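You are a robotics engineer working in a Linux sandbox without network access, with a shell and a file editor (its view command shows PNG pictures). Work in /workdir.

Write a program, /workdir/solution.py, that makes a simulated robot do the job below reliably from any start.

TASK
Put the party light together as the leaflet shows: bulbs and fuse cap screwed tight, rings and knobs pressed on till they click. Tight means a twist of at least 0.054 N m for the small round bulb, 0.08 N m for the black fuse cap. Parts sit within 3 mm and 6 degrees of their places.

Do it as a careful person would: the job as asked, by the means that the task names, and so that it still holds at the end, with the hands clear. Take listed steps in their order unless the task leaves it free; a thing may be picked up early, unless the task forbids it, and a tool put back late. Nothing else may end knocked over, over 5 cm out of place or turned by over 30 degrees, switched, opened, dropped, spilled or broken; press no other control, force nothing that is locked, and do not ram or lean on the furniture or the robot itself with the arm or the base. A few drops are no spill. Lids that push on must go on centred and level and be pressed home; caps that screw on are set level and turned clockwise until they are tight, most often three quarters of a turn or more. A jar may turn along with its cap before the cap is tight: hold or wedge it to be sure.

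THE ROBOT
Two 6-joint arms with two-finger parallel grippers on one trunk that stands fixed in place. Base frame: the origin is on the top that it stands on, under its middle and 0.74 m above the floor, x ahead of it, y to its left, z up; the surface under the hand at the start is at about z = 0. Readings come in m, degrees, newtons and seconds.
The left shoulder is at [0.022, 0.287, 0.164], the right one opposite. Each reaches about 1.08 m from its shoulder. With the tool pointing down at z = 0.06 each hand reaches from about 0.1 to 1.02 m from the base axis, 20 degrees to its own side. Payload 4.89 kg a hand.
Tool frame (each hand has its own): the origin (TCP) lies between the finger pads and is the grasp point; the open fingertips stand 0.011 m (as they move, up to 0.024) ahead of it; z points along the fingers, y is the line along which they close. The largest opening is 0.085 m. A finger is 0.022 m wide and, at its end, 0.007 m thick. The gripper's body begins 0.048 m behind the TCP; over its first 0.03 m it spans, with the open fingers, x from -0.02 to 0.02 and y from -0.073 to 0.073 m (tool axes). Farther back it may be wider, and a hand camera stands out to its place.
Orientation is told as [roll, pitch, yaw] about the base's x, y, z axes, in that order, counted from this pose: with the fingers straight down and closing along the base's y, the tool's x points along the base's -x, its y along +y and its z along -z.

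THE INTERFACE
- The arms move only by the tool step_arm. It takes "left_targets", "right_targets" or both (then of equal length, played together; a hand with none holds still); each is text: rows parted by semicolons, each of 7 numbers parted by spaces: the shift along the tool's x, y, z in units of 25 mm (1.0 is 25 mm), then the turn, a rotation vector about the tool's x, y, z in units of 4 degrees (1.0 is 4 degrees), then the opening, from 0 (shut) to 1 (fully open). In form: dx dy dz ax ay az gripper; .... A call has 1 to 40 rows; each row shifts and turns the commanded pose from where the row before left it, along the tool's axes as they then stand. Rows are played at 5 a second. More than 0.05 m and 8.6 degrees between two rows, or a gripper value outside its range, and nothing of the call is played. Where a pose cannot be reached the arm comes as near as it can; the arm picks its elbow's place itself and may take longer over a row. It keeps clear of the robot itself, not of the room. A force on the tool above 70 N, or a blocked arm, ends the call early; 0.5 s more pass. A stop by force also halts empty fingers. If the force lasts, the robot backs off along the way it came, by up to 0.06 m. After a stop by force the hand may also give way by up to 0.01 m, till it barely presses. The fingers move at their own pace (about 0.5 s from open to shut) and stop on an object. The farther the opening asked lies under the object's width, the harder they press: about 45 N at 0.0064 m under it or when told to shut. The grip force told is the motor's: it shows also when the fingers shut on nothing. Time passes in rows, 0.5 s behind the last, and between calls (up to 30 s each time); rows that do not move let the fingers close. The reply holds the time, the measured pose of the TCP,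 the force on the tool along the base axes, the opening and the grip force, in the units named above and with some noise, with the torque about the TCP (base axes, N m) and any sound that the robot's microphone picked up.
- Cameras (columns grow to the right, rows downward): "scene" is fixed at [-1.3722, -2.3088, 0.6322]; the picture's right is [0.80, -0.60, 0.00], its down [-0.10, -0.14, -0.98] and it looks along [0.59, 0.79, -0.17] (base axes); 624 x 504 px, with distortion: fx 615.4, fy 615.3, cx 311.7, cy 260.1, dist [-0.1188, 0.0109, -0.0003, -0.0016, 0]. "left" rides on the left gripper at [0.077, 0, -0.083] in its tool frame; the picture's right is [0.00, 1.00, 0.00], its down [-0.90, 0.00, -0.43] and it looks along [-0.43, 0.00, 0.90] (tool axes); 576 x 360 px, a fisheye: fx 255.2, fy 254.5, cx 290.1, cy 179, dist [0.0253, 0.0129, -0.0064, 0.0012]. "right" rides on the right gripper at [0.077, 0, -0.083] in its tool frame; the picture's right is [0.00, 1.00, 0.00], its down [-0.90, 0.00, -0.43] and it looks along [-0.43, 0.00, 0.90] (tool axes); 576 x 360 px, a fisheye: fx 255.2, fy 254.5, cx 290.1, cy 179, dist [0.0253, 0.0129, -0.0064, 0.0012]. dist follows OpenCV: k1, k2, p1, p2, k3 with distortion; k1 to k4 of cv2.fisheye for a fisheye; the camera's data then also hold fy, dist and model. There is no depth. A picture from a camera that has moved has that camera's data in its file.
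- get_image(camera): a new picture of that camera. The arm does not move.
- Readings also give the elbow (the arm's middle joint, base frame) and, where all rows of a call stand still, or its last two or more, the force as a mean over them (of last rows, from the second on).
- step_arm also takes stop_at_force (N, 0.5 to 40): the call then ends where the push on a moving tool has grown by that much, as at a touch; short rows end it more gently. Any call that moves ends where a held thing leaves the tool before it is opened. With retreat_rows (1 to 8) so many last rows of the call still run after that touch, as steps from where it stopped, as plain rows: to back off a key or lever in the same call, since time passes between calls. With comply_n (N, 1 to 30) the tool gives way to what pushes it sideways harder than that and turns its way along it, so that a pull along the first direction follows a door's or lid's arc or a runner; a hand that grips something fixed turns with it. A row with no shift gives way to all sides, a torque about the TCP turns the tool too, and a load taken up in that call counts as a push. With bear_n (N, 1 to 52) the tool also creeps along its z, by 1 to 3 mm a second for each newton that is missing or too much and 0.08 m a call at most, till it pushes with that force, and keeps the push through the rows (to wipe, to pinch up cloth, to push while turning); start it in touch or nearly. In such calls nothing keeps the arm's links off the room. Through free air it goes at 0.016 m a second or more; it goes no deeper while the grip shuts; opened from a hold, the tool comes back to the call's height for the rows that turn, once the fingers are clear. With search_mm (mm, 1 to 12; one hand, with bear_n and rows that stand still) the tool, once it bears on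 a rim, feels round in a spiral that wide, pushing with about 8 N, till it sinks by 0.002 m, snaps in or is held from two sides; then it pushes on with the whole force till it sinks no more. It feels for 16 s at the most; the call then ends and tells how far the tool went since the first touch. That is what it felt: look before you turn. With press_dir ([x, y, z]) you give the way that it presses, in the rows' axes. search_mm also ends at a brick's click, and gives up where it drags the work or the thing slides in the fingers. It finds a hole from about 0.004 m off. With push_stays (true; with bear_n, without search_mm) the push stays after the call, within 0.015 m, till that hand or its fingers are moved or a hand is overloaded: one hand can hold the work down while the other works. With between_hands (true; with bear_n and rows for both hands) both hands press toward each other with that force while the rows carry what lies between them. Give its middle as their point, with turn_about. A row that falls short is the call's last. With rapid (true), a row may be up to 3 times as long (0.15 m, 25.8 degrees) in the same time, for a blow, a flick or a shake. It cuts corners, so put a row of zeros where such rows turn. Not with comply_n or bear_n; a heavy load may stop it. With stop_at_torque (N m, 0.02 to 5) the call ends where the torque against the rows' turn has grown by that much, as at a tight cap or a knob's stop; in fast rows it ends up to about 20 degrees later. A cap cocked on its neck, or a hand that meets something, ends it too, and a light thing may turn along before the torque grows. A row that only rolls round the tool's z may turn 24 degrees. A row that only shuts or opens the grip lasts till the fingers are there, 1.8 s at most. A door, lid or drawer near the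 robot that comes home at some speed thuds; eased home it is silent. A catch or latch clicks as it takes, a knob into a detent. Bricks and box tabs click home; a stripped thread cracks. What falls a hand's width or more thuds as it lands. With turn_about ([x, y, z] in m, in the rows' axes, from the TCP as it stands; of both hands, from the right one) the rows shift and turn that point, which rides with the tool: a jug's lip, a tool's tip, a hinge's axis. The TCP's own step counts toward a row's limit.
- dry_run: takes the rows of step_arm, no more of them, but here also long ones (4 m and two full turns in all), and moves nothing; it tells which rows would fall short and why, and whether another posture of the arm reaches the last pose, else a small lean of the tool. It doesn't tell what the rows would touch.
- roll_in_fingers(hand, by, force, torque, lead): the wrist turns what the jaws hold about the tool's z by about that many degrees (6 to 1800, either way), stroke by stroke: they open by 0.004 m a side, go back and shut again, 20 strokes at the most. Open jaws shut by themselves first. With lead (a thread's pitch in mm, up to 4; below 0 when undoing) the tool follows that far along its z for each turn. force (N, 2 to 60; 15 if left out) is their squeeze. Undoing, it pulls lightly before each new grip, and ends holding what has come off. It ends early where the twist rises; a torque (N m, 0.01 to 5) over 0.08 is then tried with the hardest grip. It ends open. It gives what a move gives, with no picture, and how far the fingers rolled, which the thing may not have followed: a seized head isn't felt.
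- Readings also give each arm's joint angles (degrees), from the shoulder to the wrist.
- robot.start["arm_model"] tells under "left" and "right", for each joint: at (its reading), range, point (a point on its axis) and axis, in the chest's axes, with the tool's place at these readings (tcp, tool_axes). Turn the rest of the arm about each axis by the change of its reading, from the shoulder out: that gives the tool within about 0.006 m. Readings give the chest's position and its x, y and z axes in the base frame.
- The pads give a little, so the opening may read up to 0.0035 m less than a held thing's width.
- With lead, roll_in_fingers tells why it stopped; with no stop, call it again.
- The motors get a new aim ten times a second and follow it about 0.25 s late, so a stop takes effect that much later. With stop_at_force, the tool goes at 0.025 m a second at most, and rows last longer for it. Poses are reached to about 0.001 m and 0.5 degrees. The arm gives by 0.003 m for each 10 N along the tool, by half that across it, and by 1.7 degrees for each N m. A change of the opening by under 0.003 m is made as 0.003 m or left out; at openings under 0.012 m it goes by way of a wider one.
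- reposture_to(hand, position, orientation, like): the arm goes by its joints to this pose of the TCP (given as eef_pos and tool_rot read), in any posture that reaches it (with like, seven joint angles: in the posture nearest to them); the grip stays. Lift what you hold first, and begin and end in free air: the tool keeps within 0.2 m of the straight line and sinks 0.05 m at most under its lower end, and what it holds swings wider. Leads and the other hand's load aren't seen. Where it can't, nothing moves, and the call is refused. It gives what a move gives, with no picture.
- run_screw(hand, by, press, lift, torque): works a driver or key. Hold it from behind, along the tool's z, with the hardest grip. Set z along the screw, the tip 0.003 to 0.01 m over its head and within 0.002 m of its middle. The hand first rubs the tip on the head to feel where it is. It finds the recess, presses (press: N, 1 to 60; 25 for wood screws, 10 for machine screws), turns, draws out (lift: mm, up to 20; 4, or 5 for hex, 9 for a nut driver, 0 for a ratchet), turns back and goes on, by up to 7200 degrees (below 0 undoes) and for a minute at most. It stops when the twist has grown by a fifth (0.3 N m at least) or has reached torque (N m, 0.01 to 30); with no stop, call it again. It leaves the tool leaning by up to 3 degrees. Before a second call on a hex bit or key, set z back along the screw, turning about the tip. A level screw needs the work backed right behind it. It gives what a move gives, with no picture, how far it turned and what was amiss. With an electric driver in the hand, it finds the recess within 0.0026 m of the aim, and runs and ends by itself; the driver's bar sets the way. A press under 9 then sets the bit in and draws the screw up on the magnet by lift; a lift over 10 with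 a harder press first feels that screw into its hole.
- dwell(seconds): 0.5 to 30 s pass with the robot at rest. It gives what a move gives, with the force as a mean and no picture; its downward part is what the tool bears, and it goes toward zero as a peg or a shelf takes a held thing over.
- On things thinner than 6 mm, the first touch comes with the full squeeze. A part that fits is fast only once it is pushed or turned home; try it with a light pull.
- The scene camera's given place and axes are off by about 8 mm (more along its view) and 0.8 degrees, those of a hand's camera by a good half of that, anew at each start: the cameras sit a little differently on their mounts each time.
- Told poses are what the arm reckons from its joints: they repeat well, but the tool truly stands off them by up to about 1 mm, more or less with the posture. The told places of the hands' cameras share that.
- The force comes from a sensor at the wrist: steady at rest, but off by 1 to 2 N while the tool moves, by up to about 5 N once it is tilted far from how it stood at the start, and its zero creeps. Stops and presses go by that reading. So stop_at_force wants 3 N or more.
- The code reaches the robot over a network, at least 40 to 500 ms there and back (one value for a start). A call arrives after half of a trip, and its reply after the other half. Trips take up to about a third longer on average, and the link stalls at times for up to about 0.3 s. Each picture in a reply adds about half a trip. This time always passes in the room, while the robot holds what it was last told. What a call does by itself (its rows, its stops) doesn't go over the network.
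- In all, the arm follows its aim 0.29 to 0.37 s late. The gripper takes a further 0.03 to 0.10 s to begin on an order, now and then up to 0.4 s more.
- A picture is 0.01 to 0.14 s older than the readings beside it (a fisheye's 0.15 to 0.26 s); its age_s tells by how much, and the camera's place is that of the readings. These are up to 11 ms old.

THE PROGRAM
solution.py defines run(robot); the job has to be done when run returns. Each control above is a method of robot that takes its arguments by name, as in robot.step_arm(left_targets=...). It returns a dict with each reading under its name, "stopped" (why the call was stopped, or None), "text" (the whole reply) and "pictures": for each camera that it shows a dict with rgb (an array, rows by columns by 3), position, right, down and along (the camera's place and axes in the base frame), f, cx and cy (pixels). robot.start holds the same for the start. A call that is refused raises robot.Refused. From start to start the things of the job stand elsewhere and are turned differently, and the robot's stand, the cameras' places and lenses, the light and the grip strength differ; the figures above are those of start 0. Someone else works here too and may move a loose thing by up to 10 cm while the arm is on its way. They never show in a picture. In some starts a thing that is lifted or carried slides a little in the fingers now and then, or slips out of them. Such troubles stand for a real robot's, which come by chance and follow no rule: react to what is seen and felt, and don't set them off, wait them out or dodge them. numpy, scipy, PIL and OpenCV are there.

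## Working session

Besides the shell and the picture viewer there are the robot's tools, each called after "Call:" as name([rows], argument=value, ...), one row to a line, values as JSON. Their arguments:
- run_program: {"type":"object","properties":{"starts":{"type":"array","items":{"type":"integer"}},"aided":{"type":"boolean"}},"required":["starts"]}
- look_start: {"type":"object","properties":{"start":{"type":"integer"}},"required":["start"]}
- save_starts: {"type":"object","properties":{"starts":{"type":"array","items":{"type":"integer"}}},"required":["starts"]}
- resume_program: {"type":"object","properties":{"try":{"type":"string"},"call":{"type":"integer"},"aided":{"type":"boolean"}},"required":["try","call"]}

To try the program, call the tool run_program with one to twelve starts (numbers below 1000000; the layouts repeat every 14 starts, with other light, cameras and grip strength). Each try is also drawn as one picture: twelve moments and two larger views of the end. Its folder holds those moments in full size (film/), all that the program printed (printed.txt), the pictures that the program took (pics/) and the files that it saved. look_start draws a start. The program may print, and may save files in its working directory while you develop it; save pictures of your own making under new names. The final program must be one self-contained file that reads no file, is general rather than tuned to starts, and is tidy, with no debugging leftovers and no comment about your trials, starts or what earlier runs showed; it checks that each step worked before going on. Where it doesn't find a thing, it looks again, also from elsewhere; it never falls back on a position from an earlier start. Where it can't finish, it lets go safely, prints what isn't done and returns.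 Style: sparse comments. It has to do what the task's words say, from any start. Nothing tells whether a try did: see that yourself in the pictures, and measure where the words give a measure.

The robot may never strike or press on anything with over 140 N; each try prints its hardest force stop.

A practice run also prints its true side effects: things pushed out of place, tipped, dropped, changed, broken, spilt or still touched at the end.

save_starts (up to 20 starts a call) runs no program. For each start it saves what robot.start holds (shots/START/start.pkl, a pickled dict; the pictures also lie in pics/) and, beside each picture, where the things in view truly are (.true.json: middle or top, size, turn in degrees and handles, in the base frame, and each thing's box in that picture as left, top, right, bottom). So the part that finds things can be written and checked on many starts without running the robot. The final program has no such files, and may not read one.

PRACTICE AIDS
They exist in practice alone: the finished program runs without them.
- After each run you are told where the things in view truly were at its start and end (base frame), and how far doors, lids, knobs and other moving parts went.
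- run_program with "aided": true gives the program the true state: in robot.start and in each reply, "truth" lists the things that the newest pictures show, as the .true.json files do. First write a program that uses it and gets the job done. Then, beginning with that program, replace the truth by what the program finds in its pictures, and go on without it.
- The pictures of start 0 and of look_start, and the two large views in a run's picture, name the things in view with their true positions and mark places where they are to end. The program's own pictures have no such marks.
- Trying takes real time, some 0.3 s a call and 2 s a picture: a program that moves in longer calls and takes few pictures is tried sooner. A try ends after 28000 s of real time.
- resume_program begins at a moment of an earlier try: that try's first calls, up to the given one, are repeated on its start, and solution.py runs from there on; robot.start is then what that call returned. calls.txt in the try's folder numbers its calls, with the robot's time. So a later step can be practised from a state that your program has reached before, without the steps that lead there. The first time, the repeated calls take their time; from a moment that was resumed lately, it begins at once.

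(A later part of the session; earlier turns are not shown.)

```bash
cd /workdir && cat src/find.py src/space.py src/arm.py
```

```text
LIKELY = 0.25


def blend(views, grid):
    """White-balanced colours on the grid, and the direction of their edges as a doubled angle."""
    colour, swirl, total = 0, 0, 1e-12
    for view in views:
        rgb, sharp = view.plan_view(grid)
        weight = cv2.erode(sharp, np.ones((3, 3))) ** 5
        shade = np.log(rgb.mean(-1) + 10)
        slope = (cv2.Sobel(shade, -1, 0, 1) + 1j * cv2.Sobel(shade, -1, 1, 0)) / 8
        swirl = swirl + weight * slope**2 / (np.abs(slope) ** 2 + 0.015**2)
        colour = colour + weight[..., None] * rgb / view.white
        total = total + weight
    return (colour / total[..., None]).astype(np.float32), (swirl / total).astype(np.complex64)


def roundness(swirl, radius):
    n = int(radius) + 3
    rows, columns = np.mgrid[-n: n + 1, -n: n + 1]
    ring = np.exp(-0.5 * ((np.hypot(rows, columns) - radius) / 0.6) ** 2)
    kernel = (ring / ring.sum() * np.exp(2j * np.arctan2(columns, rows))).astype(np.complex64)
    return cv2.filter2D(swirl.real, -1, kernel.real) + cv2.filter2D(swirl.imag, -1, kernel.imag)


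def best_views(views, p, count):
    def merit(view):
        sight = view.p - p
        return view.sees(p + 0.025 * AROUND[::6]).mean() * sight[2] ** 2 / np.linalg.norm(sight) ** 3

    return [view for view in sorted(views, key=merit, reverse=True)[:count] if view.sees(p[None])[0]]


def warmth(colours):
    return 1 - colours[..., 2] / (colours[..., 0] + 1e-6)


def ramp(value, poor, good):
    return float(np.clip((np.nan_to_num(value, nan=poor) - poor) / (good - poor), 0, 1))


def seen_only(colours):
    return colours[~np.isnan(colours[..., 0])]


def likeness(part, view):
    """How well the colours in and around a part's outline suit its kind, from 0 to 1."""
    rim = view.project(part.outline(view.p)[0])
    middle = (rim.min(0) + rim.max(0)) / 2
    directions = AROUND[::2, :2]
    spokes = directions * ((rim - middle) @ directions.T).max(0)[:, None]
    inside = seen_only(view.colours(middle + np.array([0.25, 0.5, 0.7])[:, None, None] * spokes))
    gap = 0.008 * view.focal[0] / np.linalg.norm(part.p - view.p) + 1
    halo = seen_only(view.colours(middle + spokes + gap * directions))
    if len(inside) < 24 or len(halo) < 8:
        return 0.0
    if part.kind == "dome":
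        shares = [hue_mask(200 * c[None], part.colour).mean() for c in (inside, halo)]
        return ramp(shares[0], 0.5, 0.85) * ramp(shares[1], 0.5, 0.15)
    grey = halo[np.ptp(halo, axis=1) < 0.16 * halo.max(1)]
    if len(grey) < 0.6 * len(halo):
        return 0.0
    table = np.median(grey, 0)
    shade, warm = inside.mean(1) / table.mean(), np.median(warmth(inside)) - warmth(table)
    if part.kind == "cap":
        return ramp(np.percentile(shade, 85), 0.85, 0.65) * ramp(abs(warm), 0.25, 0.15)
    if part.kind == "knob":
        return ramp(np.median(shade), 0.7, 0.9) * ramp(warm, 0.025, 0.05) * ramp(warm, 0.3, 0.2)
    if part.kind == "bulb":
        thread = view.colours(view.project(part.p - np.outer(np.linspace(0.016, 0.027, 8), part.R[:, 2])[:, None] + 0.002 * AROUND[::8]))
        globe = view.colours(view.project(part.p + 0.005 * AROUND[::6])).mean(0)
        red, _, blue = np.percentile(1 - thread / globe * globe[1] / thread[..., 1:2], 60, axis=(0, 1))
        return ramp(globe.mean() / table.mean(), 0.75, 0.95) * ramp(blue, 0.06, 0.15) * ramp(blue + red, 0.0, 0.05)
    zones = view.colours(view.project(part.p + 0.013 * UP + np.arange(0.012, 0.0335, 0.0015)[:, None, None] * AROUND))
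    steps = np.nan_to_num(np.abs(np.diff(zones.mean(-1), axis=0)))
    inner, outer = (np.percentile(zone.max(0), 40) + 1e-4 for zone in (steps[:6], steps[8:]))
    size = ramp(outer / inner, 0.8, 1.3) if part.kind == "ring" else ramp(inner / outer, 0.8, 1.5)
    return size * ramp(abs(warm), 0.15, 0.08) * ramp(np.percentile(shade, 85), 0.4, 0.6)


def appraise(part, views, reaches=(6, 3, 2)):
    """The part fitted to the views that show it best, with a score for edges and colours together."""
    views = best_views(views, part.p + 0.5 * part.shape.top * UP, 2)
    if not any(likeness(part, view) > 0 for view in views):
        return replace(part, score=0.0)
    part = part.on_table(views, reaches)
    edges = part.score if part.kind in ("ring", "reflector") else min(1.6 * part.score, 0.3 + 0.7 * part.score)
    return replace(part, score=edges * np.mean([likeness(part, view) for view in views]))


def guesses(views, low, high, cell=0.0015):
    """Parts that might lie on the table, from round edges and from spots of colour."""
    grid = level_grid(low, high, cell, 0.013)
    colour, swirl = blend(views, grid)

    def blur(image, radius):
        return cv2.GaussianBlur(image.astype(np.float32), (0, 0), radius / cell)

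    def peaks(score, least):
        return grid[(score == cv2.dilate(score, np.ones((15, 15)))) & (score > least)][:, :2]

    def other_end(xy, score):
        places = xy + 0.021 * AROUND[:, :2]
        return places[np.argmax(ndimage.map_coordinates(score, ((places - grid[0, 0, :2]) / cell).T, order=1))]

    shade, warm = colour.mean(-1) + 0.01, warmth(colour)
    rounds = {kind: blur(roundness(swirl, radius / cell), MM) for kind, radius in
              (("ring", 0.0275), ("reflector", 0.019), ("knob", 0.0123))}
    for kind, score in rounds.items():
        yield from (Part(kind, point(xy, 0), np.eye(3)) for xy in peaks(score, 0.17))
    for xy in peaks(1 - blur(shade, 0.005) / blur(shade, 0.02), 0.25):
        yield Part("cap", point(xy, 0), np.eye(3))
    globes, brass = rounds["knob"] + blur(shade, 0.005) / blur(shade, 0.015), blur(warm, 0.003) - blur(warm, 0.012)
    for xy in peaks(brass, 0.07):
        yield lying_bulb(other_end(xy, globes), azimuth(xy - other_end(xy, globes)))
    for xy in peaks(rounds["knob"], 0.17):
        yield lying_bulb(xy, azimuth(other_end(xy, brass) - xy))
    colour = 200 * blend(views, grid + 0.017 * UP.astype(np.float32))[0]
    for name in COLOURS:
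        yield from (Part("dome", point(xy, 0), np.eye(3), name) for xy in peaks(blur(hue_mask(colour, name), 0.012), 0.6))


def bareness(views, grid):
    """The share of the views, by their sharpness, that see bare table at each point; 1 where none sees it."""
    laid = [view.plan_view(grid, view.bare) for view in views]
    return (sum(bare * sharp**2 for bare, sharp in laid) + 1e-4) / (sum(sharp**2 for _, sharp in laid) + 1e-4)


def surest(parts):
    """The likely ones among parts that compete for the same places."""
    kept = []
    for part in sorted(parts, key=lambda part: -part.score):
        if part.score > LIKELY and not any(part.overlaps(other) for other in kept):
            kept.append(part)
    return kept


def block_outline(view, block):
    points, tangents = rectangle(0, 0, 0.12, 0.025, 0.006)
    points = np.vstack([points] + [0.0065 * AROUND[::3] + [x, 0, 0] for x in (-0.1, -0.05, 0.0, 0.05)])
    tangents = np.vstack([tangents] + [np.cross(UP, AROUND[::3])] * 4)
    R = turn(UP, np.degrees(block[2]))
    return point(block, BLOCK_TOP) + points @ R.T, tangents @ R.T, np.ones(len(points)), np.ones(len(points), bool)


def find_block(views, low, high, cell=0.002):
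    """(x, y, yaw) of the wooden block, with its fuse end ahead; None if it isn't seen."""
    grid = level_grid(low, high, cell, BLOCK_TOP)
    hsv = cv2.cvtColor(blend(views, grid)[0], cv2.COLOR_RGB2HSV)
    wood = (np.abs(hsv[..., 0] - 32) < 12) & (hsv[..., 1] > 0.22) & (hsv[..., 2] > 0.45)
    best = None, 0.35
    for contour in cv2.findContours(wood.astype(np.uint8), cv2.RETR_EXTERNAL, cv2.CHAIN_APPROX_SIMPLE)[0]:
        (column, row), sides, angle = cv2.minAreaRect(contour)
        if 0.21 < cell * max(sides) < 0.28 and 0.04 < cell * min(sides) < 0.08:
            middle = grid[0, 0, :2] + cell * np.array([row, column])
            for flip in (0, 180):
                yaw = np.radians(flip - angle + (90 if sides[0] > sides[1] else 0))
                near = best_views(views, point(middle, BLOCK_TOP), 3)
                block, score = fit_outline(near, block_outline, [*middle, yaw], (6, 3, 2))
                ahead = heading(np.degrees(block[2]))
                holes = [np.median(np.concatenate([seen_only(v.colours(v.project(end + 0.0045 * AROUND))) for v in near]))
                         for end in point(block, BLOCK_TOP) + np.outer([-0.1, 0.1], ahead)]
                if score > best[1] and holes[0] < holes[1]:
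                    best = block, score
    return best[0]


class Solids:
    """Upright boxes with rounded corners, standing on the table: x, y, yaw, half length, half width, rounding, top."""

    def __init__(self, rows):
        self.rows = np.array(rows, float).reshape(-1, 7)

    def distance(self, points):
        x, y, yaw, length, width, rounding, top = self.rows.T
        dx, dy = points[:, :1] - x, points[:, 1:2] - y
        along = np.maximum(np.abs(dx * np.cos(yaw) + dy * np.sin(yaw)) - length, 0)
        across = np.maximum(np.abs(dy * np.cos(yaw) - dx * np.sin(yaw)) - width, 0)
        out, above = np.hypot(along, across) - rounding, points[:, 2:] - top
        gap = np.hypot(np.maximum(out, 0), np.maximum(above, 0)) + np.minimum(np.maximum(out, above), 0)
        return gap.min(1, initial=1.0)


def post(xy, radius, top):
    return xy[0], xy[1], 0.0, 0.0, 0.0, radius, top


ROOM_LOW, ROOM_HIGH, VOXEL = np.array([-0.1, -0.76, 0.004]), np.array([0.76, 0.84, 0.33]), 0.008
VOXELS = np.stack(np.meshgrid(*map(np.arange, ROOM_LOW, ROOM_HIGH, [VOXEL] * 3), indexing="ij"), -1).astype(np.float32)
FLOOR_PLAN = VOXELS[:, :, 0] * np.float32([1, 1, 0])


def at_voxels(field, points):
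    return ndimage.map_coordinates(field, ((points - ROOM_LOW) / VOXEL).T[: field.ndim], order=1, mode="nearest")


def strangers(views, known, radius):
    """Marks where things at least this big cover the table, other than the known ones."""
    apart = known.distance(FLOOR_PLAN.reshape(-1, 3)).reshape(FLOOR_PLAN.shape[:2]) > 0.012
    covered = (bareness(views, FLOOR_PLAN) < 0.4) & apart
    return cv2.morphologyEx(covered.astype(np.uint8), cv2.MORPH_OPEN, disc(round(radius / VOXEL))) > 0


def carve(views, feet):
    """Distance from the things on these feet: they rise, a little wider, wherever the pictures don't look through."""
    through = sum(view.sample(view.bare, view.project(VOXELS), cv2.INTER_NEAREST).astype(int) for view in views)
    filled = through < 2
    filled[:, :, 0] = feet
    for k in range(1, filled.shape[2]):
        below = filled[:, :, k - 1]
        filled[:, :, k] &= ndimage.binary_dilation(below) if k == 8 else below
    return (ndimage.distance_transform_edt(~filled) - 0.5) * VOXEL


def angle_between(A, B):
    return np.degrees(np.linalg.norm(cv2.Rodrigues(A.T @ B)[0]))


def part_way(A, B, share):
    return A @ cv2.Rodrigues(cv2.Rodrigues(A.T @ B)[0] * share)[0]


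def straight(start, goal, step=0.03):
    n = int(np.ceil(max(1, np.linalg.norm(goal[0] - start[0]) / step, angle_between(start[1], goal[1]) / 8)))
    return [(start[0] + (goal[0] - start[0]) * t, part_way(start[1], goal[1], t)) for t in np.arange(1, n + 1) / n]


def lifted(pose, rise):
    return pose[0] + rise * UP, pose[1]


def at_least(pose, z):
    return lifted(pose, max(z - pose[0][2], 0.0))


def hand_balls(width):
    """The gripper and its camera as balls (x, y, z, radius) in the tool frame."""
    y, z = width / 2, tip_reach(width)
    finger = [(x, y + 0.004, z - 0.004, 0.0045) for x in (-0.007, 0, 0.007)]
    finger += [(x, y + out, z - back, r) for x in (-0.006, 0.006) for out, back, r in
               ((0.005, 0.013, 0.006), (0.006, 0.024, 0.007), (0.008, 0.036, 0.01))]
    finger += [(0, y + 0.015, z - 0.053, 0.019), (0, y / 2 + 0.024, z / 2 - 0.072, 0.025)]
    body = [(0, 0, -0.1, 0.044), (0, 0, -0.135, 0.044), (*CAMERA, 0.026), (0.05, 0, -0.115, 0.026)]
    return np.array(finger + [(a, -b, c, r) for a, b, c, r in finger] + body)


def beads(capsules):
    return np.vstack([np.linspace([*a, r], [*b, r], 2 + int(np.linalg.norm(b - a) / 0.04)) for a, b, r in zip(*capsules)])


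def capsule_gap(balls, capsules):
    a, b, r = capsules
    offset, axis = balls[:, None, :3] - a, b - a
    share = np.clip((offset * axis).sum(-1) / ((axis**2).sum(-1) + 1e-12), 0, 1)
    return (np.linalg.norm(offset - share[..., None] * axis, axis=-1) - r - balls[:, 3:]).min()


class Arm:
    """One arm; keeps track of the pose that it was last told, since rows count from there."""

    def __init__(self, rig, hand):
        self.rig, self.hand = rig, hand
        self.chain = Chain(hand, rig.robot.start["arm_model"][hand])
        self.aim, self.opening, self.mount = self.pose, 0.085, np.zeros(6)
        self.held = None  # the part between the fingers, in the tool frame
        self.parked = False

    def reads(self, name):
        return np.array(self.rig.reading[f"{self.hand}_{name}"])

    @property
    def pose(self):
        return self.reads("eef_pos"), Rotation.from_euler("xyz", self.reads("tool_rot"), degrees=True).as_matrix() @ TOOL_DOWN

    @property
    def width(self):
        return float(self.reads("gripper_width"))

    @property
    def other(self):
        return next(arm for arm in self.rig.arms if arm is not self)

    def capsules(self, pose):
        """The whole arm with its hand, roughly."""
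        p, R = pose
        hand = (p + np.array([[0, 0, -0.1], CAMERA]) @ R.T, p + np.array([[0, 0, -0.04], CAMERA]) @ R.T, np.array([0.075, 0.03]))
        return joined(self.chain.links(self.chain.chart(p, R))[0], hand)

    def arc(self, start, goal, least=1):
        """Poses that lead from start to goal by turning the joints evenly."""
        a, b = self.chain.chart(*start), self.chain.chart(*goal)
        n = least
        while True:
            poses = [self.chain.pose(c) for c in np.linspace(a, b, n + 1)]
            excess = max(max(np.linalg.norm(u[0] - v[0]) / 0.04, angle_between(u[1], v[1]) / 8.2) for u, v in zip(poses, poses[1:]))
            if excess <= 1:
                return poses[1:]
            n = int(n * excess) + 1

    def rows(self, poses):
        (p, R), rows = self.aim, []
        for q, Q in poses:
            turned = np.degrees(Rotation.from_matrix(R.T @ Q).as_rotvec())
            rows.append([*(R.T @ (q - p) / 0.025), *(turned / 4), np.clip(self.opening / 0.085, 0, 1)])
            p, R = q, Q
        return {f"{self.hand}_targets": ";".join(" ".join(f"{value:.5f}" for value in row) for row in rows)}

    def settle(self, target=None):
        p, R = self.pose
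        if target is None or np.linalg.norm(p - target[0]) > 0.0012 or angle_between(R, target[1]) > 0.45:
            self.aim = p, R
        else:
            self.aim = target[0] + 0.3 * (p - target[0]), part_way(target[1], R, 0.3)

    def at(self, pose, within=0.003):
        return bool(np.linalg.norm(self.pose[0] - pose[0]) < within and angle_between(self.pose[1], pose[1]) < 2)

    def play(self, poses, **options):
        """Plays the poses and rests at the last; gives the reply of the last call."""
        poses = [*poses, *poses[-1:] * 2]
        while True:
            now, poses = poses[:40], poses[40:]
            reply = self.rig.call("step_arm", **self.rows(now), **options)
            cut = reply["stopped"] is not None or "out of reach" in reply["text"]
            if cut or not poses:
                self.settle(None if cut or "bear_n" in options else now[-1])
                return reply
            self.aim = now[-1]

    def go(self, goal, step=0.03, **options):
        return self.play(straight(self.aim, goal, step), **options)

    def rise(self, height):
        goal = lifted(self.aim, height)
        if self.go(goal, 0.015)["stopped"]:
            self.go(goal, 0.015)

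    def grip(self, width):
        self.opening = width
        self.rig.call("step_arm", **self.rows([self.aim]))

    def holds(self):
        return abs(self.width - self.held.shape.width) < 0.003 and self.reads("grip_force") > 5

    def can_follow(self, poses):
        picked = [poses[i] for i in np.unique(np.linspace(0, len(poses) - 1, 40).round().astype(int))]
        verdict = self.rig.robot.dry_run(**self.rows(picked))["text"]
        if "every row is in reach" not in verdict: note("   dry", self.hand, np.round(self.chain.chart(*poses[-1]), 2), np.round(self.other.chain.chart(*self.other.aim), 2), verdict[:330].replace("\n", " | "))  #D
        return "every row is in reach" in verdict

    def look(self):
        picture = self.rig.call("get_image", camera=self.hand)["pictures"][self.hand]
        own = self.chain.links(self.chain.chart(*self.pose))[0]
        view = View(picture, self.pose[0], self.mount, self.width, joined(MAST, own, self.other.capsules(self.other.pose)))
        self.rig.keep(view, picture, self)  #D
        return view


class Rig:
    def __init__(self, robot):
        self.robot, self.reading = robot, robot.start
        self.arms = [Arm(self, hand) for hand in HANDS]

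    def call(self, name, **arguments):
        reply = getattr(self.robot, name)(**arguments)
        if "left_eef_pos" in reply or "right_eef_pos" in reply:
            self.reading = {**self.reading, **reply}
        self.log(name, arguments, reply)  #D
        return reply

    def move_both(self, goals):
        n = max(len(arm.arc(arm.aim, goal)) for arm, goal in zip(self.arms, goals)) + 1
        paths = [arm.arc(arm.aim, goal, n) + [goal] * 2 for arm, goal in zip(self.arms, goals)]
        for i in range(0, n + 2, 40):
            left, right = (arm.rows(path[i: i + 40]) for arm, path in zip(self.arms, paths))
            reply = self.call("step_arm", **left, **right)
            for arm, path in zip(self.arms, paths):
                arm.aim = path[i: i + 40][-1]
            if reply["stopped"]:
                break
        for arm, goal in zip(self.arms, goals):
            arm.settle(goal)
```

```bash
cd /workdir && cat src/world.py src/plan.py
```

```text
TABLE_LOW, TABLE_HIGH = np.array([-0.06, -0.72]), np.array([0.7, 0.8])
LAMPS = {colour: (x, LAMP_Y) for colour, x in LAMP_X.items()}


class World:
    """What is known of the table: the case and what is on it, the block, the loose parts and all the rest."""

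    def __init__(self, arms):
        self.feet = [post(arm.chain.base, 0.076, 0.1) for arm in arms] + [post((0, 0), 0.045, 0.03)]
        self.case = self.block = self.clutter = self.room = None
        self.parts, self.doubts = [], []
        self.stacks = {spot: [(0.026, 0.006), (0.008, 0.02)] for spot in LAMPS.values()}
        self.stacks.update({spot: [(0.008, 0.02)] for spot in (*SHAFTS, HOLDER)})

    def fixed(self, sink=0.0):
        rows = [(*self.case[:2], self.case[3], 0.18, 0.075, 0.0, PANEL_Z - sink)]
        return rows + ([] if self.block is None else [(*self.block, 0.12, 0.025, 0.0, BLOCK_TOP)])

    def solids(self, without=None):
        """Everything known on the table, but for one loose part or one spot of the panel."""
        rows = self.fixed(0.006 if without in self.stacks else 0.0)
        for spot, stack in self.stacks.items():
            rows += [post(on_case(self.case, *spot), r, PANEL_Z + top) for r, top in stack if spot != without]
        for part in self.parts:
            if part is not without and part.kind == "bulb":
                rows += [post(ball, ball[3], ball[2] + ball[3]) for ball in part.balls()]
            elif part is not without:
                rows.append(post(part.p, part.shape.radius, part.p[2] + part.shape.top))
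        return Solids(rows)

    def is_taken(self, points):
        return (Solids(self.fixed() + self.feet).distance(points * [1, 1, 0]) < 0.008) | (at_voxels(self.clutter, points) > 0.5)

    def free_spots(self):
        """Places on the table with room around them, and how much."""
        spots = level_grid((0.15, -0.45), (0.5, 0.6), 0.02, 0.0).reshape(-1, 3)
        room = np.minimum(Solids(list(self.solids().rows) + self.feet).distance(spots), at_voxels(self.room, spots + 0.03 * UP))
        found = []
        for i in np.argsort(-room):
            if room[i] > 0.035 and all(np.linalg.norm(spots[i] - other) > 0.09 for other, _ in found):
                found.append((spots[i], room[i]))
        return found

    def map_table(self, views):
        """Starts the picture of the table afresh from views that cover all of it."""
        self.block = find_block(views, TABLE_LOW, TABLE_HIGH)
        shadows = [(*foot[:5], foot[5] + 0.07, foot[6]) for foot in self.feet] + [(-0.1, 0, 0, 0.15, 0.6, 0, 0.1)]
        self.clutter = ndimage.binary_dilation(strangers(views, Solids(self.fixed() + shadows), 0.048)).astype(float)
        self.parts = []
        self.update(views, TABLE_LOW, TABLE_HIGH)
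        known = [(*row[:5], 0.02, row[6]) for row in self.fixed()]
        known += [post(part.p, part.shape.radius + 0.005, 0.02) for part in self.parts]
        self.room = carve(views, strangers(views, Solids(known + shadows), 0.024))
        depth = ndimage.distance_transform_edt(strangers(views, Solids(known + self.feet), 0.008) & (self.clutter == 0))
        spots = FLOOR_PLAN[depth > 1][np.argsort(-depth[depth > 1]), :2]
        self.doubts = []
        for xy in [part.p[:2] for part in self.parts if part.score < 0.45][::-1] + list(spots):
            if (xy > TABLE_LOW).all() and (xy < TABLE_HIGH).all() and all(np.linalg.norm(xy - other) > 0.07 for other in self.doubts):
                self.doubts.append(xy)
        if self.block is not None:
            self.parts.append(self.fuse_in_block())

    def fuse_in_block(self):
        return Part("fuse", point(self.block, FUSE_FOOT) + 0.1 * heading(np.degrees(self.block[2])), np.eye(3), score=0.5)

    def update(self, views, low, high):
        """Brings the loose parts between low and high up to date."""
        def shows(part):
            rim = part.p + 0.5 * part.shape.top * UP + part.shape.radius * AROUND
            inside = (part.p[:2] > low).all() and (part.p[:2] < high).all()
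            return inside and part.kind != "fuse" and any(view.sees(rim).mean() > 0.8 for view in views)

        shown = [part for part in self.parts if shows(part)]
        hidden = [part for part in self.parts if part not in shown]
        fresh = [part for part in guesses(views, low, high) if not self.is_taken(part.balls()[:, :3]).any()]
        found = surest(appraise(part, views) for part in shown + fresh)
        found = [part for part in found if not any(part.overlaps(other) for other in hidden)]
        unclear = [replace(part, score=0.5 * part.score) for part in shown if not any(part.overlaps(other) for other in found)
                   and bareness(views, point(part.p, 0.0) + 0.7 * part.shape.radius * AROUND[None]).mean() < 0.6]
        self.parts = hidden + found + unclear

    def matches(self, kind, colour):
        return [part for part in self.parts if part.kind == kind and colour in (None, part.colour) and part.score > LIKELY]

    def sight_case(self, view, held=None):
        """Corrects the case's pose by one picture; False if the picture doesn't bear it out."""
        if held is not None:
            view.cover(held.outline(view.p)[0])
        for spot, stack in self.stacks.items():
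            for r, top in stack:
                view.cover(on_case(self.case, *spot) + np.vstack([r * AROUND, r * AROUND + top * UP]))
        case, agreement = fit_outline([view], panel_outline, self.case, (5, 2.5, 1.5), np.array([0.003, 0.003, 0.0002, 0.02]))
        note(f"   case {np.round((case - self.case) * 1000, 1)} {agreement:.2f}")  #D
        if agreement > 0.4:
            self.case = np.array([*case[:2], self.case[2], case[3]])
        return agreement > 0.4


TRAVEL_HEIGHTS = (0.12, 0.16, 0.2, 0.26, 0.33)
PARKING = [np.array([swing, reach, 0.3, 0.0, 90.0, 0.0]) for swing, reach in ((-55, 0.33), (-90, 0.3), (-130, 0.38), (-160, 0.48))]
WALL_X, BETWEEN_ARMS = 0.705, 0.035
YAWS = range(-180, 180, 15)


class Stuck(Exception):
    """A step that can't be done."""


@dataclass
class Option:
    """A way to do something: the poses that it needs, the first being where the arm arrives."""

    arm: Arm
    poses: list
    cost: float = 0.0
    tag: tuple = ()


class Planner:
    def __init__(self, world, arms):
        self.world, self.arms = world, arms
        self.pillars = {arm: joined(MAST, [part[:2] for part in arm.other.capsules(arm.other.aim)]) for arm in arms}

    def gaps(self, arm, pose, opening, solids, load=None):
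        """The room left at this pose to the known things and to everything else, and the arm as balls."""
        links, allowed = arm.chain.links(arm.chain.chart(*pose))
        hand = hand_balls(opening) if load is None else np.vstack([hand_balls(opening), load.balls()])
        hand[:, :3] = pose[0] + hand[:, :3] @ pose[1].T
        wrist, rest = beads([part[7:] for part in links]), beads([part[2:7] for part in links])
        balls = np.vstack([hand, wrist, rest])
        centres, radii = balls[:, :3], balls[:, 3]
        others = [(at_voxels(self.world.room, centres) + np.maximum(centres[:, 2] - ROOM_HIGH[2], 0) - radii).min() + 0.004,
                  (centres[:, 2] - radii)[radii > 0.015].min() - 0.005, WALL_X - (centres[:, 0] + radii).max(),
                  capsule_gap(np.vstack([hand, wrist]), [part[:4] for part in links]), capsule_gap(balls, self.pillars[arm])]
        return (solids.distance(centres) - radii).min(), min(others) if allowed else -1.0, balls

    def route(self, arm, goal, other):
        """A clear path for the arm to the goal, past the other arm's capsules; None if there is none."""
        solids, opening, chain = self.world.solids(), max(arm.width, arm.opening), arm.chain

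        def gaps(pose, load=None):
            known, others, balls = self.gaps(arm, pose, opening, solids, load)
            return np.array([known, min(others, capsule_gap(balls, other) - BETWEEN_ARMS)])

        least = np.min([gaps(arm.aim), gaps(goal), [0.005, 0.014]], 0) - 0.004
        for reach in (None, 0.33, 0.5):
            for z in TRAVEL_HEIGHTS:
                ends = at_least(arm.aim, z), at_least(goal, z)
                charts = [chain.chart(*pose) for pose in ends]
                stops = [ends[0], *(chain.pose([c[0], reach, c[2], 0.0, 90.0, c[5]]) for c in charts if reach), ends[1]]
                level = [pose for a, b in zip(stops, stops[1:]) for pose in arm.arc(a, b)]
                up, down = straight(arm.aim, ends[0]), straight(ends[1], goal)
                if all((gaps(pose, arm.held) > [0.015, least[1]]).all() for pose in level[::-1]) and \
                        all((gaps(pose) > least).all() for pose in up + down):
                    return up + level + down
        return None

    def follow(self, arm, path):
        reply = arm.play(path)
        return reply["stopped"] is None and arm.at(path[-1])

    def park(self, arm, chart):
        path = self.route(arm, arm.chain.pose(chart), arm.other.capsules(arm.other.aim))
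        arm.parked = path is not None and arm.can_follow(path) and self.follow(arm, path)
        return arm.parked

    def rate(self, options, opening, solids):
        """The options that are clear of the table's things, best first, each with the arm's balls."""
        rated = []
        for option in options:
            gap, balls = 1.0, []
            for pose in reversed(option.poses):
                *here, body = self.gaps(option.arm, pose, opening, solids)
                gap, balls = min(gap, *here), balls + [body]
                if gap < 0.002:
                    break
            else:
                roll = [option.arm.chain.chart(*pose)[5] for pose in (option.arm.aim, option.poses[0])]
                cost = option.cost + 3000 * max(0.015 - gap, 0) + 0.03 * abs(roll[0] - roll[1]) + 3 * option.arm.parked
                rated.append((cost, option, np.vstack(balls)))
        return [entry[1:] for entry in sorted(rated, key=lambda entry: entry[0])]

    def reach(self, option, balls):
        """Moves the other arm out of the way and this one to the option's first pose."""
        arm, idle = option.arm, option.arm.other
        places = [(chart, idle.capsules(idle.chain.pose(chart))) for chart in PARKING]
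        places = [(None, idle.capsules(idle.aim))] * idle.parked + places
        for chart, other in sorted(places, key=lambda place: -min(capsule_gap(balls, place[1]), 0.08)):
            path = capsule_gap(balls, other) > BETWEEN_ARMS + 0.01 and self.route(arm, option.poses[0], other)
            if path and (chart is None or self.park(idle, chart)):
                if not arm.can_follow(path + option.poses):
                    return False
                arm.parked = False
                return self.follow(arm, path) or (arm.held is not None and not arm.holds())
        return False

    def retire(self):
        """Takes both arms out of the way."""
        for arm in self.arms * 2:
            if not arm.parked:
                any(self.park(arm, chart) for chart in PARKING)

    def arrive(self, options, opening, without=None):
        """Takes an arm to the best option that works; None if none does. The way also ends where a held part is lost."""
        rated = self.rate(options, opening, self.world.solids(without))[:60]
        for afresh in (False, True) if rated else ():
            if afresh:
                self.retire()
            for option, balls in rated:
                if option.arm.held is None:
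                    option.arm.opening = opening
                if self.reach(option, balls):
                    return option
        return None
```

```bash
cd /workdir && cat src/job.py
```

```text
@dataclass(frozen=True)
class Fit:
    """How a kind of part is held, and heights above the panel for the origin of its shape."""

    width: float  # between the jaws
    foot: float  # fingertips above its underside
    entry: float  # where it begins to go on
    rest: float  # where it is let go
    play: float  # how much higher it may come to rest


FITS = {
    "reflector": Fit(0.0372, 0.003, 0.02, 0.006, 0.003),
    "bulb": Fit(0.0244, 0.0, 0.049, 0.0435, 0.0035),
    "dome": Fit(0.0464, 0.013, 0.048, 0.006, 0.002),
    "ring": Fit(0.0592, 0.003, 0.05, 0.0013, 0.003),
    "fuse": Fit(0.0064, 0.023, 0.022, 0.003, 0.004),
    "cap": Fit(0.0248, 0.008, 0.023, 0.0174, 0.0015),
    "knob": Fit(0.0252, 0.005, 0.014, 0.0032, 0.003),
}
SQUEEZE, SPARE = 0.005, 0.017
STEEPEST = 46
# Hand poses for the overview: x, y to the hand's own side, yaw of the left hand.
SURVEY = ((0.5, 0.16, 0), (0.5, 0.5, 0), (0.52, 0.46, -150), (0.52, 0.17, -170), (0.32, 0.15, -170), (0.2, 0.16, -175),
          (0.3, 0.15, -90), (0.36, 0.42, -135), (0.3, 0.66, -100), (0.34, 0.6, 0), (0.26, 0.17, 0))
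STEPS = ([(kind, spot, colour) for kind in ("reflector", "bulb", "dome", "ring") for colour, spot in LAMPS.items()]
         + [("fuse", HOLDER, None), ("cap", HOLDER, None)] + [("knob", spot, None) for spot in SHAFTS])


def grasp_pose(part, yaw, pitch):
    """The pose in which the jaws take the part; a bulb's yaw counts from its axis."""
    fit, tilt = FITS[part.kind], np.clip(pitch / 25, -1, 1)
    if part.kind == "bulb":
        R = tool_axes(azimuth(part.R[:, 2]) + yaw, pitch)
        return part.p - R @ [-0.004 * tilt, 0, 0.018], R
    R = tool_axes(yaw, pitch)
    foot = fit.foot + 0.005 * abs(np.sin(np.radians(pitch)))
    return part.p + foot * UP - R @ [-0.006 * tilt, 0, tip_reach(fit.width)], R


def lean(held):
    return np.degrees(np.arccos(np.clip(-held.R[2, 2], -1, 1)))


def setting_pose(held, p, yaw, axis=UP):
    """The pose that puts the held part's origin at p, with its axis as given when yaw is zero."""
    now = TOOL_DOWN @ held.R[:, 2]
    R = turn(UP, yaw) @ turn(unit(np.cross(now, axis)), np.degrees(np.arccos(np.clip(now @ axis, -1, 1)))) @ TOOL_DOWN
    return p - R @ held.p, R


class Job:
    def __init__(self, robot):
        self.rig = Rig(robot)
        self.arms = self.rig.arms
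        self.world = World(self.arms)
        self.planner = Planner(self.world, self.arms)
        self.unable = set()

    # Looking

    def survey(self):
        """Looks over the whole table with both hands and maps it."""
        views = {arm: [] for arm in self.arms}
        self.rig.move_both([at_least(arm.aim, 0.32) for arm in self.arms])
        for x, y, yaw in SURVEY:
            self.rig.move_both([(np.array([x, side * y, 0.3]), tool_axes(side * yaw)) for side in (1, -1)])
            for arm in self.arms:
                arm.parked = False
                views[arm].append(arm.look())
        results = {arm: calibrate(views[arm], arm.mount) for arm in self.arms}
        if not any(results.values()):
            raise Stuck("the case isn't in sight")
        for arm, result in results.items():
            note(f"calibration {arm.hand} {result and np.round(np.hstack(result) * 1000, 1)}")  #D
            if result and self.world.room is None:
                arm.mount = result[0]
            for view in views[arm]:
                view.remount(arm.mount)
        self.world.case = max(filter(None, results.values()), key=lambda result: result[2])[1]
        self.world.map_table([view for arm in self.arms for view in views[arm]])
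        note(" ".join(f"{p.name}({p.p[0]:.2f},{p.p[1]:.2f}){p.score:.2f}" for p in self.world.parts), f"doubts {len(self.world.doubts)}")  #D
        return views

    def calibrate_closely(self, arm, views):
        """Measures the camera's mount again, now with close views of the panel from several sides."""
        for x, yaw, pitch in ((-0.08, 90, 0), (0.0, 30, 0), (0.08, 90, 20), (0.05, 160, 0), (-0.03, -90, 0)):
            p = on_case(self.world.case, x, 0.0, 0.1)
            options = [Option(arm, [(p, tool_axes(np.degrees(self.world.case[3]) + yaw + off, pitch))], abs(off)) for off in (0, -30, 30)]
            if self.planner.arrive(options, 0.085):
                views = views + [arm.look()]
        result = calibrate(views, arm.mount)
        note(f"calibration {arm.hand} {len(views)} {result and np.round(np.hstack(result) * 1000, 1)}")  #D
        if result:
            arm.mount, self.world.case = result[:2]

    def glance(self, arm, xy):
        view = arm.look()
        self.world.update([view], xy[:2] - 0.13, xy[:2] + 0.13)
        return view

    def inspect(self, xy):
        options = [Option(arm, [(point(xy, 0.14), tool_axes(yaw, pitch))], pitch + self.distance(arm, xy))
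                   for arm in self.arms for yaw in YAWS[::2] for pitch in (0, 25)]
        option = self.planner.arrive(options, 0.085)
        if option:
            self.glance(option.arm, xy)

    def survey_again(self):
        x, y, yaw = SURVEY[-2]
        for arm, side in zip(self.arms, (1, -1)):
            self.planner.arrive([Option(arm, [(np.array([x, side * y, 0.3]), tool_axes(side * yaw))])], 0.085)
        self.survey()

    def locate(self, kind, colour):
        """The surest part of this kind; searches the table if none is known."""
        for again in (False, True):
            if again:
                self.survey_again()
            while not self.world.matches(kind, colour) and self.world.doubts:
                note(f"   search {kind} at {self.world.doubts[0]}")  #D
                self.inspect(self.world.doubts.pop(0))
            if self.world.matches(kind, colour):
                return max(self.world.matches(kind, colour), key=lambda part: part.score)
        raise Stuck(f"no {kind} is to be found")

    def confirm(self, arm, part, around):
        """Looks at a part under the hand; gives it as it lies now, or None if it isn't there."""
        if part.kind == "fuse":
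            seen = part.on_table([arm.look()], (6, 3, 2))
        elif around:
            self.glance(arm, part.p)
            same = [other for other in self.world.matches(part.kind, part.colour) if np.linalg.norm(other.p - part.p) < 0.015]
            note(f"   glance {[(np.round((o.p - part.p)[:2] * 1000, 1), round(o.score, 2)) for o in same]}")  #D
            return same[0] if same else None
        else:
            seen = appraise(part, [arm.look()], (5, 3, 2))
        note(f"   confirm {np.round((seen.p - part.p)[:2] * 1000, 1)} {angle_between(seen.R, part.R):.1f} {seen.score:.2f}")  #D
        if seen.score < 0.15:
            part.score *= 0.7
            return None
        part.p, part.R = seen.p, seen.R
        return part

    def check_hold(self, arm, view):
        """Measures again how the part sits between the fingers."""
        part, (_, R) = arm.held.carried(arm.pose), arm.pose
        moves = [[*axis, 0, 0, 0] for axis in R.T] + [[0, 0, 0, *axis] for axis in (R[:, 1], np.cross(R[:, 1], part.R[:, 2]))]
        loose = part.fitted([view], np.array(moves), (8, 4, 2), np.array([0.003, 0.0003, 0.003, 0.1, 0.05 if part.kind == "bulb" else 0.003]))
        firm = part.fitted([view], np.array(moves), (3, 2), np.array([0.0003, 0.0002, 0.0001, 0.03 if part.kind == "bulb" else 0.002, 0.03 if part.kind == "bulb" else 0.002]))
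        for name, q in (("loose", loose), ("firm", firm)):  #D
            note(f"   hold {name} {np.round((q.p - part.p) @ R * 1000, 1)} {np.round(np.degrees(cv2.Rodrigues(q.R @ part.R.T)[0][:, 0]) @ R, 1)} {q.score:.2f}")  #D
        arm.held = (loose if loose.score > firm.score + 0.15 else firm).seen_from(arm.pose)

    # Taking and setting down

    @staticmethod
    def distance(arm, p):
        return 25 * np.linalg.norm(p[:2] - arm.chain.base[:2])

    def holds(self, arm):
        return abs(arm.width - FITS[arm.held.kind].width) < 0.003 and arm.reads("grip_force") > 5

    def setting_options(self, arm, held, spot):
        fit, case = FITS[held.kind], self.world.case
        for yaw in YAWS:
            poses = [setting_pose(held, on_case(case, *spot, z), yaw) for z in (max(fit.entry + 0.04, 0.08), fit.entry + 0.008, fit.rest)]
            facing = heading(yaw) @ unit(on_case(case, 0.5 * spot[0], BAR_Y) - on_case(case, *spot))
            yield Option(arm, poses, 8 * facing * np.sign(spot[1]), (yaw,))

    def grasp_options(self, part, spot):
        fit = FITS[part.kind]
        usual = part.seen_from(grasp_pose(part, 0, 40 if part.kind == "bulb" else 0))
        for arm in self.arms:
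            able = self.planner.rate(self.setting_options(arm, usual, spot), fit.width + SPARE, self.world.solids(spot))
            for yaw in YAWS:
                for pitch in (40, 33, 25, 12, 0, -15, -25):
                    pose = grasp_pose(part, yaw, pitch)
                    slant = lean(part.seen_from(pose))
                    cost = self.distance(arm, part.p) + 150 * (not able or (arm, spot) in self.unable)
                    if part.kind == "bulb":
                        askew = min(abs(yaw), 180 - abs(yaw))
                        if askew > 45:
                            continue
                        cost += askew + (slant - 37 if slant < STEEPEST and askew <= 15 else 100 + abs(pitch))
                    else:
                        cost += abs(pitch) + 5 * (pitch < 0)
                    yield Option(arm, [at_least(pose, 0.125), lifted(pose, self.hover(part)), pose], cost, (yaw, pitch))

    @staticmethod
    def hover(part):
        return part.shape.top - FITS[part.kind].foot + 0.016

    def take(self, part, spot):
        """Picks the part up; gives the arm that holds it, or None."""
        fit = FITS[part.kind]
        opening = fit.width + SPARE
        option = self.planner.arrive(self.grasp_options(part, spot), opening, part)
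        if option is None:
            note(f"   no way to {part.name} {part.p}")  #D
            part.score *= 0.6
            return None
        arm = option.arm
        note(f"take {part.name} {np.round(part.p, 3)} {arm.hand} {option.tag}")  #D
        part = self.confirm(arm, part, around=True)
        if part is None:
            return None
        pose = grasp_pose(part, *option.tag)
        if self.planner.gaps(arm, pose, opening, self.world.solids(part))[0] < 0.001:
            note("   no room")  #D
            return None
        arm.go(lifted(pose, self.hover(part)), 0.015)
        if self.confirm(arm, part, around=False):
            pose = grasp_pose(part, *option.tag)
            arm.go(lifted(pose, self.hover(part) - 0.008))
            arm.go(pose, 0.004, stop_at_force=6)
            if arm.at(pose, 0.002):
                arm.grip(fit.width - SQUEEZE)
                arm.held = part.seen_from(arm.pose)
                arm.held.p[1] = 0.0
                note(f"   grip {arm.width} {arm.reads('grip_force')}")  #D
                if self.holds(arm):
                    self.gripped(arm)
                    self.world.parts.remove(part)
                    arm.go(lifted(arm.aim, 0.03), 0.008)
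                else:
                    arm.held = None
                    arm.grip(opening)
        arm.go(at_least(arm.aim, 0.125), 0.02)
        return arm if arm.held else None

    def gripped(self, arm):
        arm.look()

    def released(self, arm):
        arm.look()

    def let_go(self, arm, rise):
        arm.grip(FITS[arm.held.kind].width + 0.012)
        arm.held = None
        arm.rise(rise)

    def lay_down(self, arm, taker):
        """Puts the held part on a free spot of the table, where the taker can take it anew."""
        held, world = arm.held, self.world
        opening, solids = FITS[held.kind].width + SPARE, world.solids()
        lying = lying_bulb((0, 0), 180) if held.kind == "bulb" else replace(held, p=np.zeros(3), R=np.eye(3))
        axis = unit(lying.R[:, 2] * [0, 0, 1] + lying.R[0, 2] * unit(TOOL_DOWN @ held.R[:, 2] * [1, 1, 0]))
        options = []
        for spot, room in world.free_spots():
            for yaw in YAWS[::2]:
                pose = setting_pose(held, spot + lying.p, yaw, axis)
                again = grasp_pose(held.carried(pose), 0, 40) if held.kind == "bulb" else pose
                if min(self.planner.gaps(taker, again, opening, solids)[:2]) > 0.005:
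                    cost = 20 * np.linalg.norm((spot - arm.aim[0])[:2]) - 400 * min(room, 0.07)
                    options.append(Option(arm, [at_least(pose, 0.125), pose], cost))
        option = self.planner.arrive(options, opening)
        if option is None:
            raise Stuck(f"there is no room to put the {held.name} down")
        note(f"   lay down at {np.round(option.poses[-1][0], 3)}")  #D
        arm.go(lifted(option.poses[-1], 0.02), 0.015)
        arm.go(option.poses[-1], 0.003, stop_at_force=4)
        left = held.carried(arm.pose)
        left = lying_bulb(left.p, azimuth(-left.R[:, 2])) if held.kind == "bulb" else replace(lying, p=point(left.p, 0))
        world.parts.append(replace(left, score=1.0))
        self.let_go(arm, 0.09)

    def seat(self, arm, spot):
        """Sets the held part into its place on the panel; False if it doesn't get there."""
        fit, world = FITS[arm.held.kind], self.world
        option = lean(arm.held) < STEEPEST + 4 and self.planner.arrive(self.setting_options(arm, arm.held, spot), fit.width + 0.012, spot)
        if option is None:
            self.unable.add((arm, spot))
        if not option:
            return False
        note(f"   seat {option.tag}")  #D

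        def pose_at(z):
            return setting_pose(arm.held, on_case(world.case, *spot, z), option.tag[0])

        def above_rest():
            return arm.held.carried(arm.pose).p[2] - world.case[2] - fit.rest

        for _ in range(4):
            for _ in range(3):
                if not self.holds(arm):
                    return False
                view = arm.look()
                self.check_hold(arm, view)
                world.sight_case(view, arm.held.carried(arm.pose))
                goal = pose_at(fit.entry + 0.008)
                if arm.at(goal, 0.0015):
                    break
                arm.go(goal, 0.012)
            arm.go(pose_at(fit.entry + 0.003))
            arm.go(pose_at(fit.rest - 0.0005), 0.002, stop_at_force=4)
            note(f"   down {above_rest() * 1000:.1f} {arm.reads('wrist_force')}")  #D
            if above_rest() > fit.play and arm.held.kind not in ("bulb", "fuse") and self.holds(arm):
                arm.play([arm.aim], bear_n=8, search_mm=3, press_dir=list(-arm.aim[1][2]))
                note(f"   felt {above_rest() * 1000:.1f} {arm.reads('wrist_force')}")  #D
            if above_rest() < fit.play and self.holds(arm):
                world.stacks[spot].append((arm.held.shape.radius, fit.rest + arm.held.shape.top))
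                self.let_go(arm, 0.045)
                self.released(arm)
                return True
            arm.go(lifted(arm.aim, fit.entry + 0.008 - fit.rest - above_rest()), 0.005)
        return False

    # Making fast

    def come_over(self, spot, z, opening, sweep=0):
        """Brings an empty, upright hand over a spot of the panel; gives the arm and the pose at height z."""
        options = []
        for arm in self.arms:
            for yaw in YAWS:
                poses = [(on_case(self.world.case, *spot, z), tool_axes(yaw - off)) for off in range(0, sweep + 1, 40)]
                rolls = [arm.chain.chart(*pose)[5] for pose in poses]
                if np.ptp(rolls) < sweep + 1:
                    options.append(Option(arm, [lifted(poses[0], 0.045), *poses], 10 * arm.parked, (yaw,)))
        option = self.planner.arrive(options, opening, spot)
        if option is None:
            raise Stuck("no hand gets there")
        self.world.sight_case(option.arm.look())
        return option.arm, (on_case(self.world.case, *spot, z), tool_axes(*option.tag))

    def screw(self, spot, z, opening, force, torque, lead):
        arm, pose = self.come_over(spot, z, opening, 160)
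        arm.go(lifted(pose, 0.03))
        arm.go(pose, 0.004, stop_at_force=6)
        tight, rolled = False, 0
        for _ in range(4):
            reply = self.rig.call("roll_in_fingers", hand=arm.hand, by=1440, force=force, torque=torque, lead=lead)
            arm.settle()
            rolled += reply["fingers rolled"]
            arm.opening = opening
            tight = "torque asked for" in (reply["stopped"] or "")
            note(f"   rolled {reply['fingers rolled']} {reply['stopped']} z {(arm.pose[0][2] - self.world.case[2]) * 1000:.1f}")  #D
            if tight:
                break
            arm.play(arm.arc(arm.aim, (point(pose[0], arm.aim[0][2]), pose[1])))
        arm.grip(opening)
        arm.rise(0.06)
        arm.look()  #D
        return tight

    def press(self, spot, z, opening, pressing, force):
        arm, pose = self.come_over(spot, z, opening)
        arm.go(lifted(pose, 0.008), 0.005, stop_at_force=6)
        arm.grip(pressing)
        arm.go(lifted(pose, -0.001), 0.002, stop_at_force=4)
        note(f"   touch z {(arm.pose[0][2] - self.world.case[2]) * 1000:.1f}")  #D
        for push in (force, force + 12):
            clicked = "snap" in arm.play([arm.aim] * 6, bear_n=push)["text"]
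            note(f"   press {push} {clicked} z {(arm.pose[0][2] - self.world.case[2]) * 1000:.1f}")  #D
            if clicked:
                break
        arm.go(lifted(pose, 0.008), 0.004)
        arm.grip(opening)
        arm.rise(0.05)
        arm.look()  #D
        return clicked

    def make_fast(self, kind, spot):
        if kind == "bulb":
            return self.screw(spot, 0.055, 0.04, 15, 0.1, 2.5)
        if kind == "cap":
            return self.screw(spot, 0.0495, 0.04, 20, 0.15, 1.6)
        if kind == "ring":
            return self.press(spot, 0.035, 0.062, 0.05, 30)
        if kind == "knob":
            return self.press(spot, 0.045, 0.0, 0.0, 30)
        return True

    def fit_part(self, kind, spot, colour):
        for _ in range(6):
            arm = self.take(self.locate(kind, colour if kind == "dome" else None), spot)
            if arm is None:
                continue
            if self.seat(arm, spot):
                if not self.make_fast(kind, spot):
                    raise Stuck("it doesn't come fast")
                return
            if self.holds(arm):
                self.lay_down(arm, arm.other if (arm, spot) in self.unable else arm)
            else:
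                note(f"   LOST {arm.width} at {arm.pose[0]}")  #D
                arm.held = None
                self.world.doubts.insert(0, arm.pose[0][:2])
        raise Stuck("it doesn't go in")

    def clear_away(self):
        for arm in self.arms:
            if arm.held is not None and self.holds(arm):
                self.lay_down(arm, arm)
            if not arm.parked and self.world.room is not None:
                any(self.planner.park(arm, chart) for chart in PARKING)


def run(robot):
    job, left = Job(robot), list(STEPS)
    try:
        views = job.survey()
        for arm in job.arms:
            job.calibrate_closely(arm, views[arm])
        while left:
            note(f"== {left[0][0]} {left[0][2]} t={job.rig.reading['time']} call {job.rig.count}")  #D
            job.fit_part(*left[0])
            left.pop(0)
    except (Stuck, robot.Refused) as trouble:
        print(f"Stopped: {trouble}. Not done:", ", ".join(f"{colour or ''} {kind}".strip() for kind, _, colour in left))
    job.clear_away()
    finish(job, left)  #D
```

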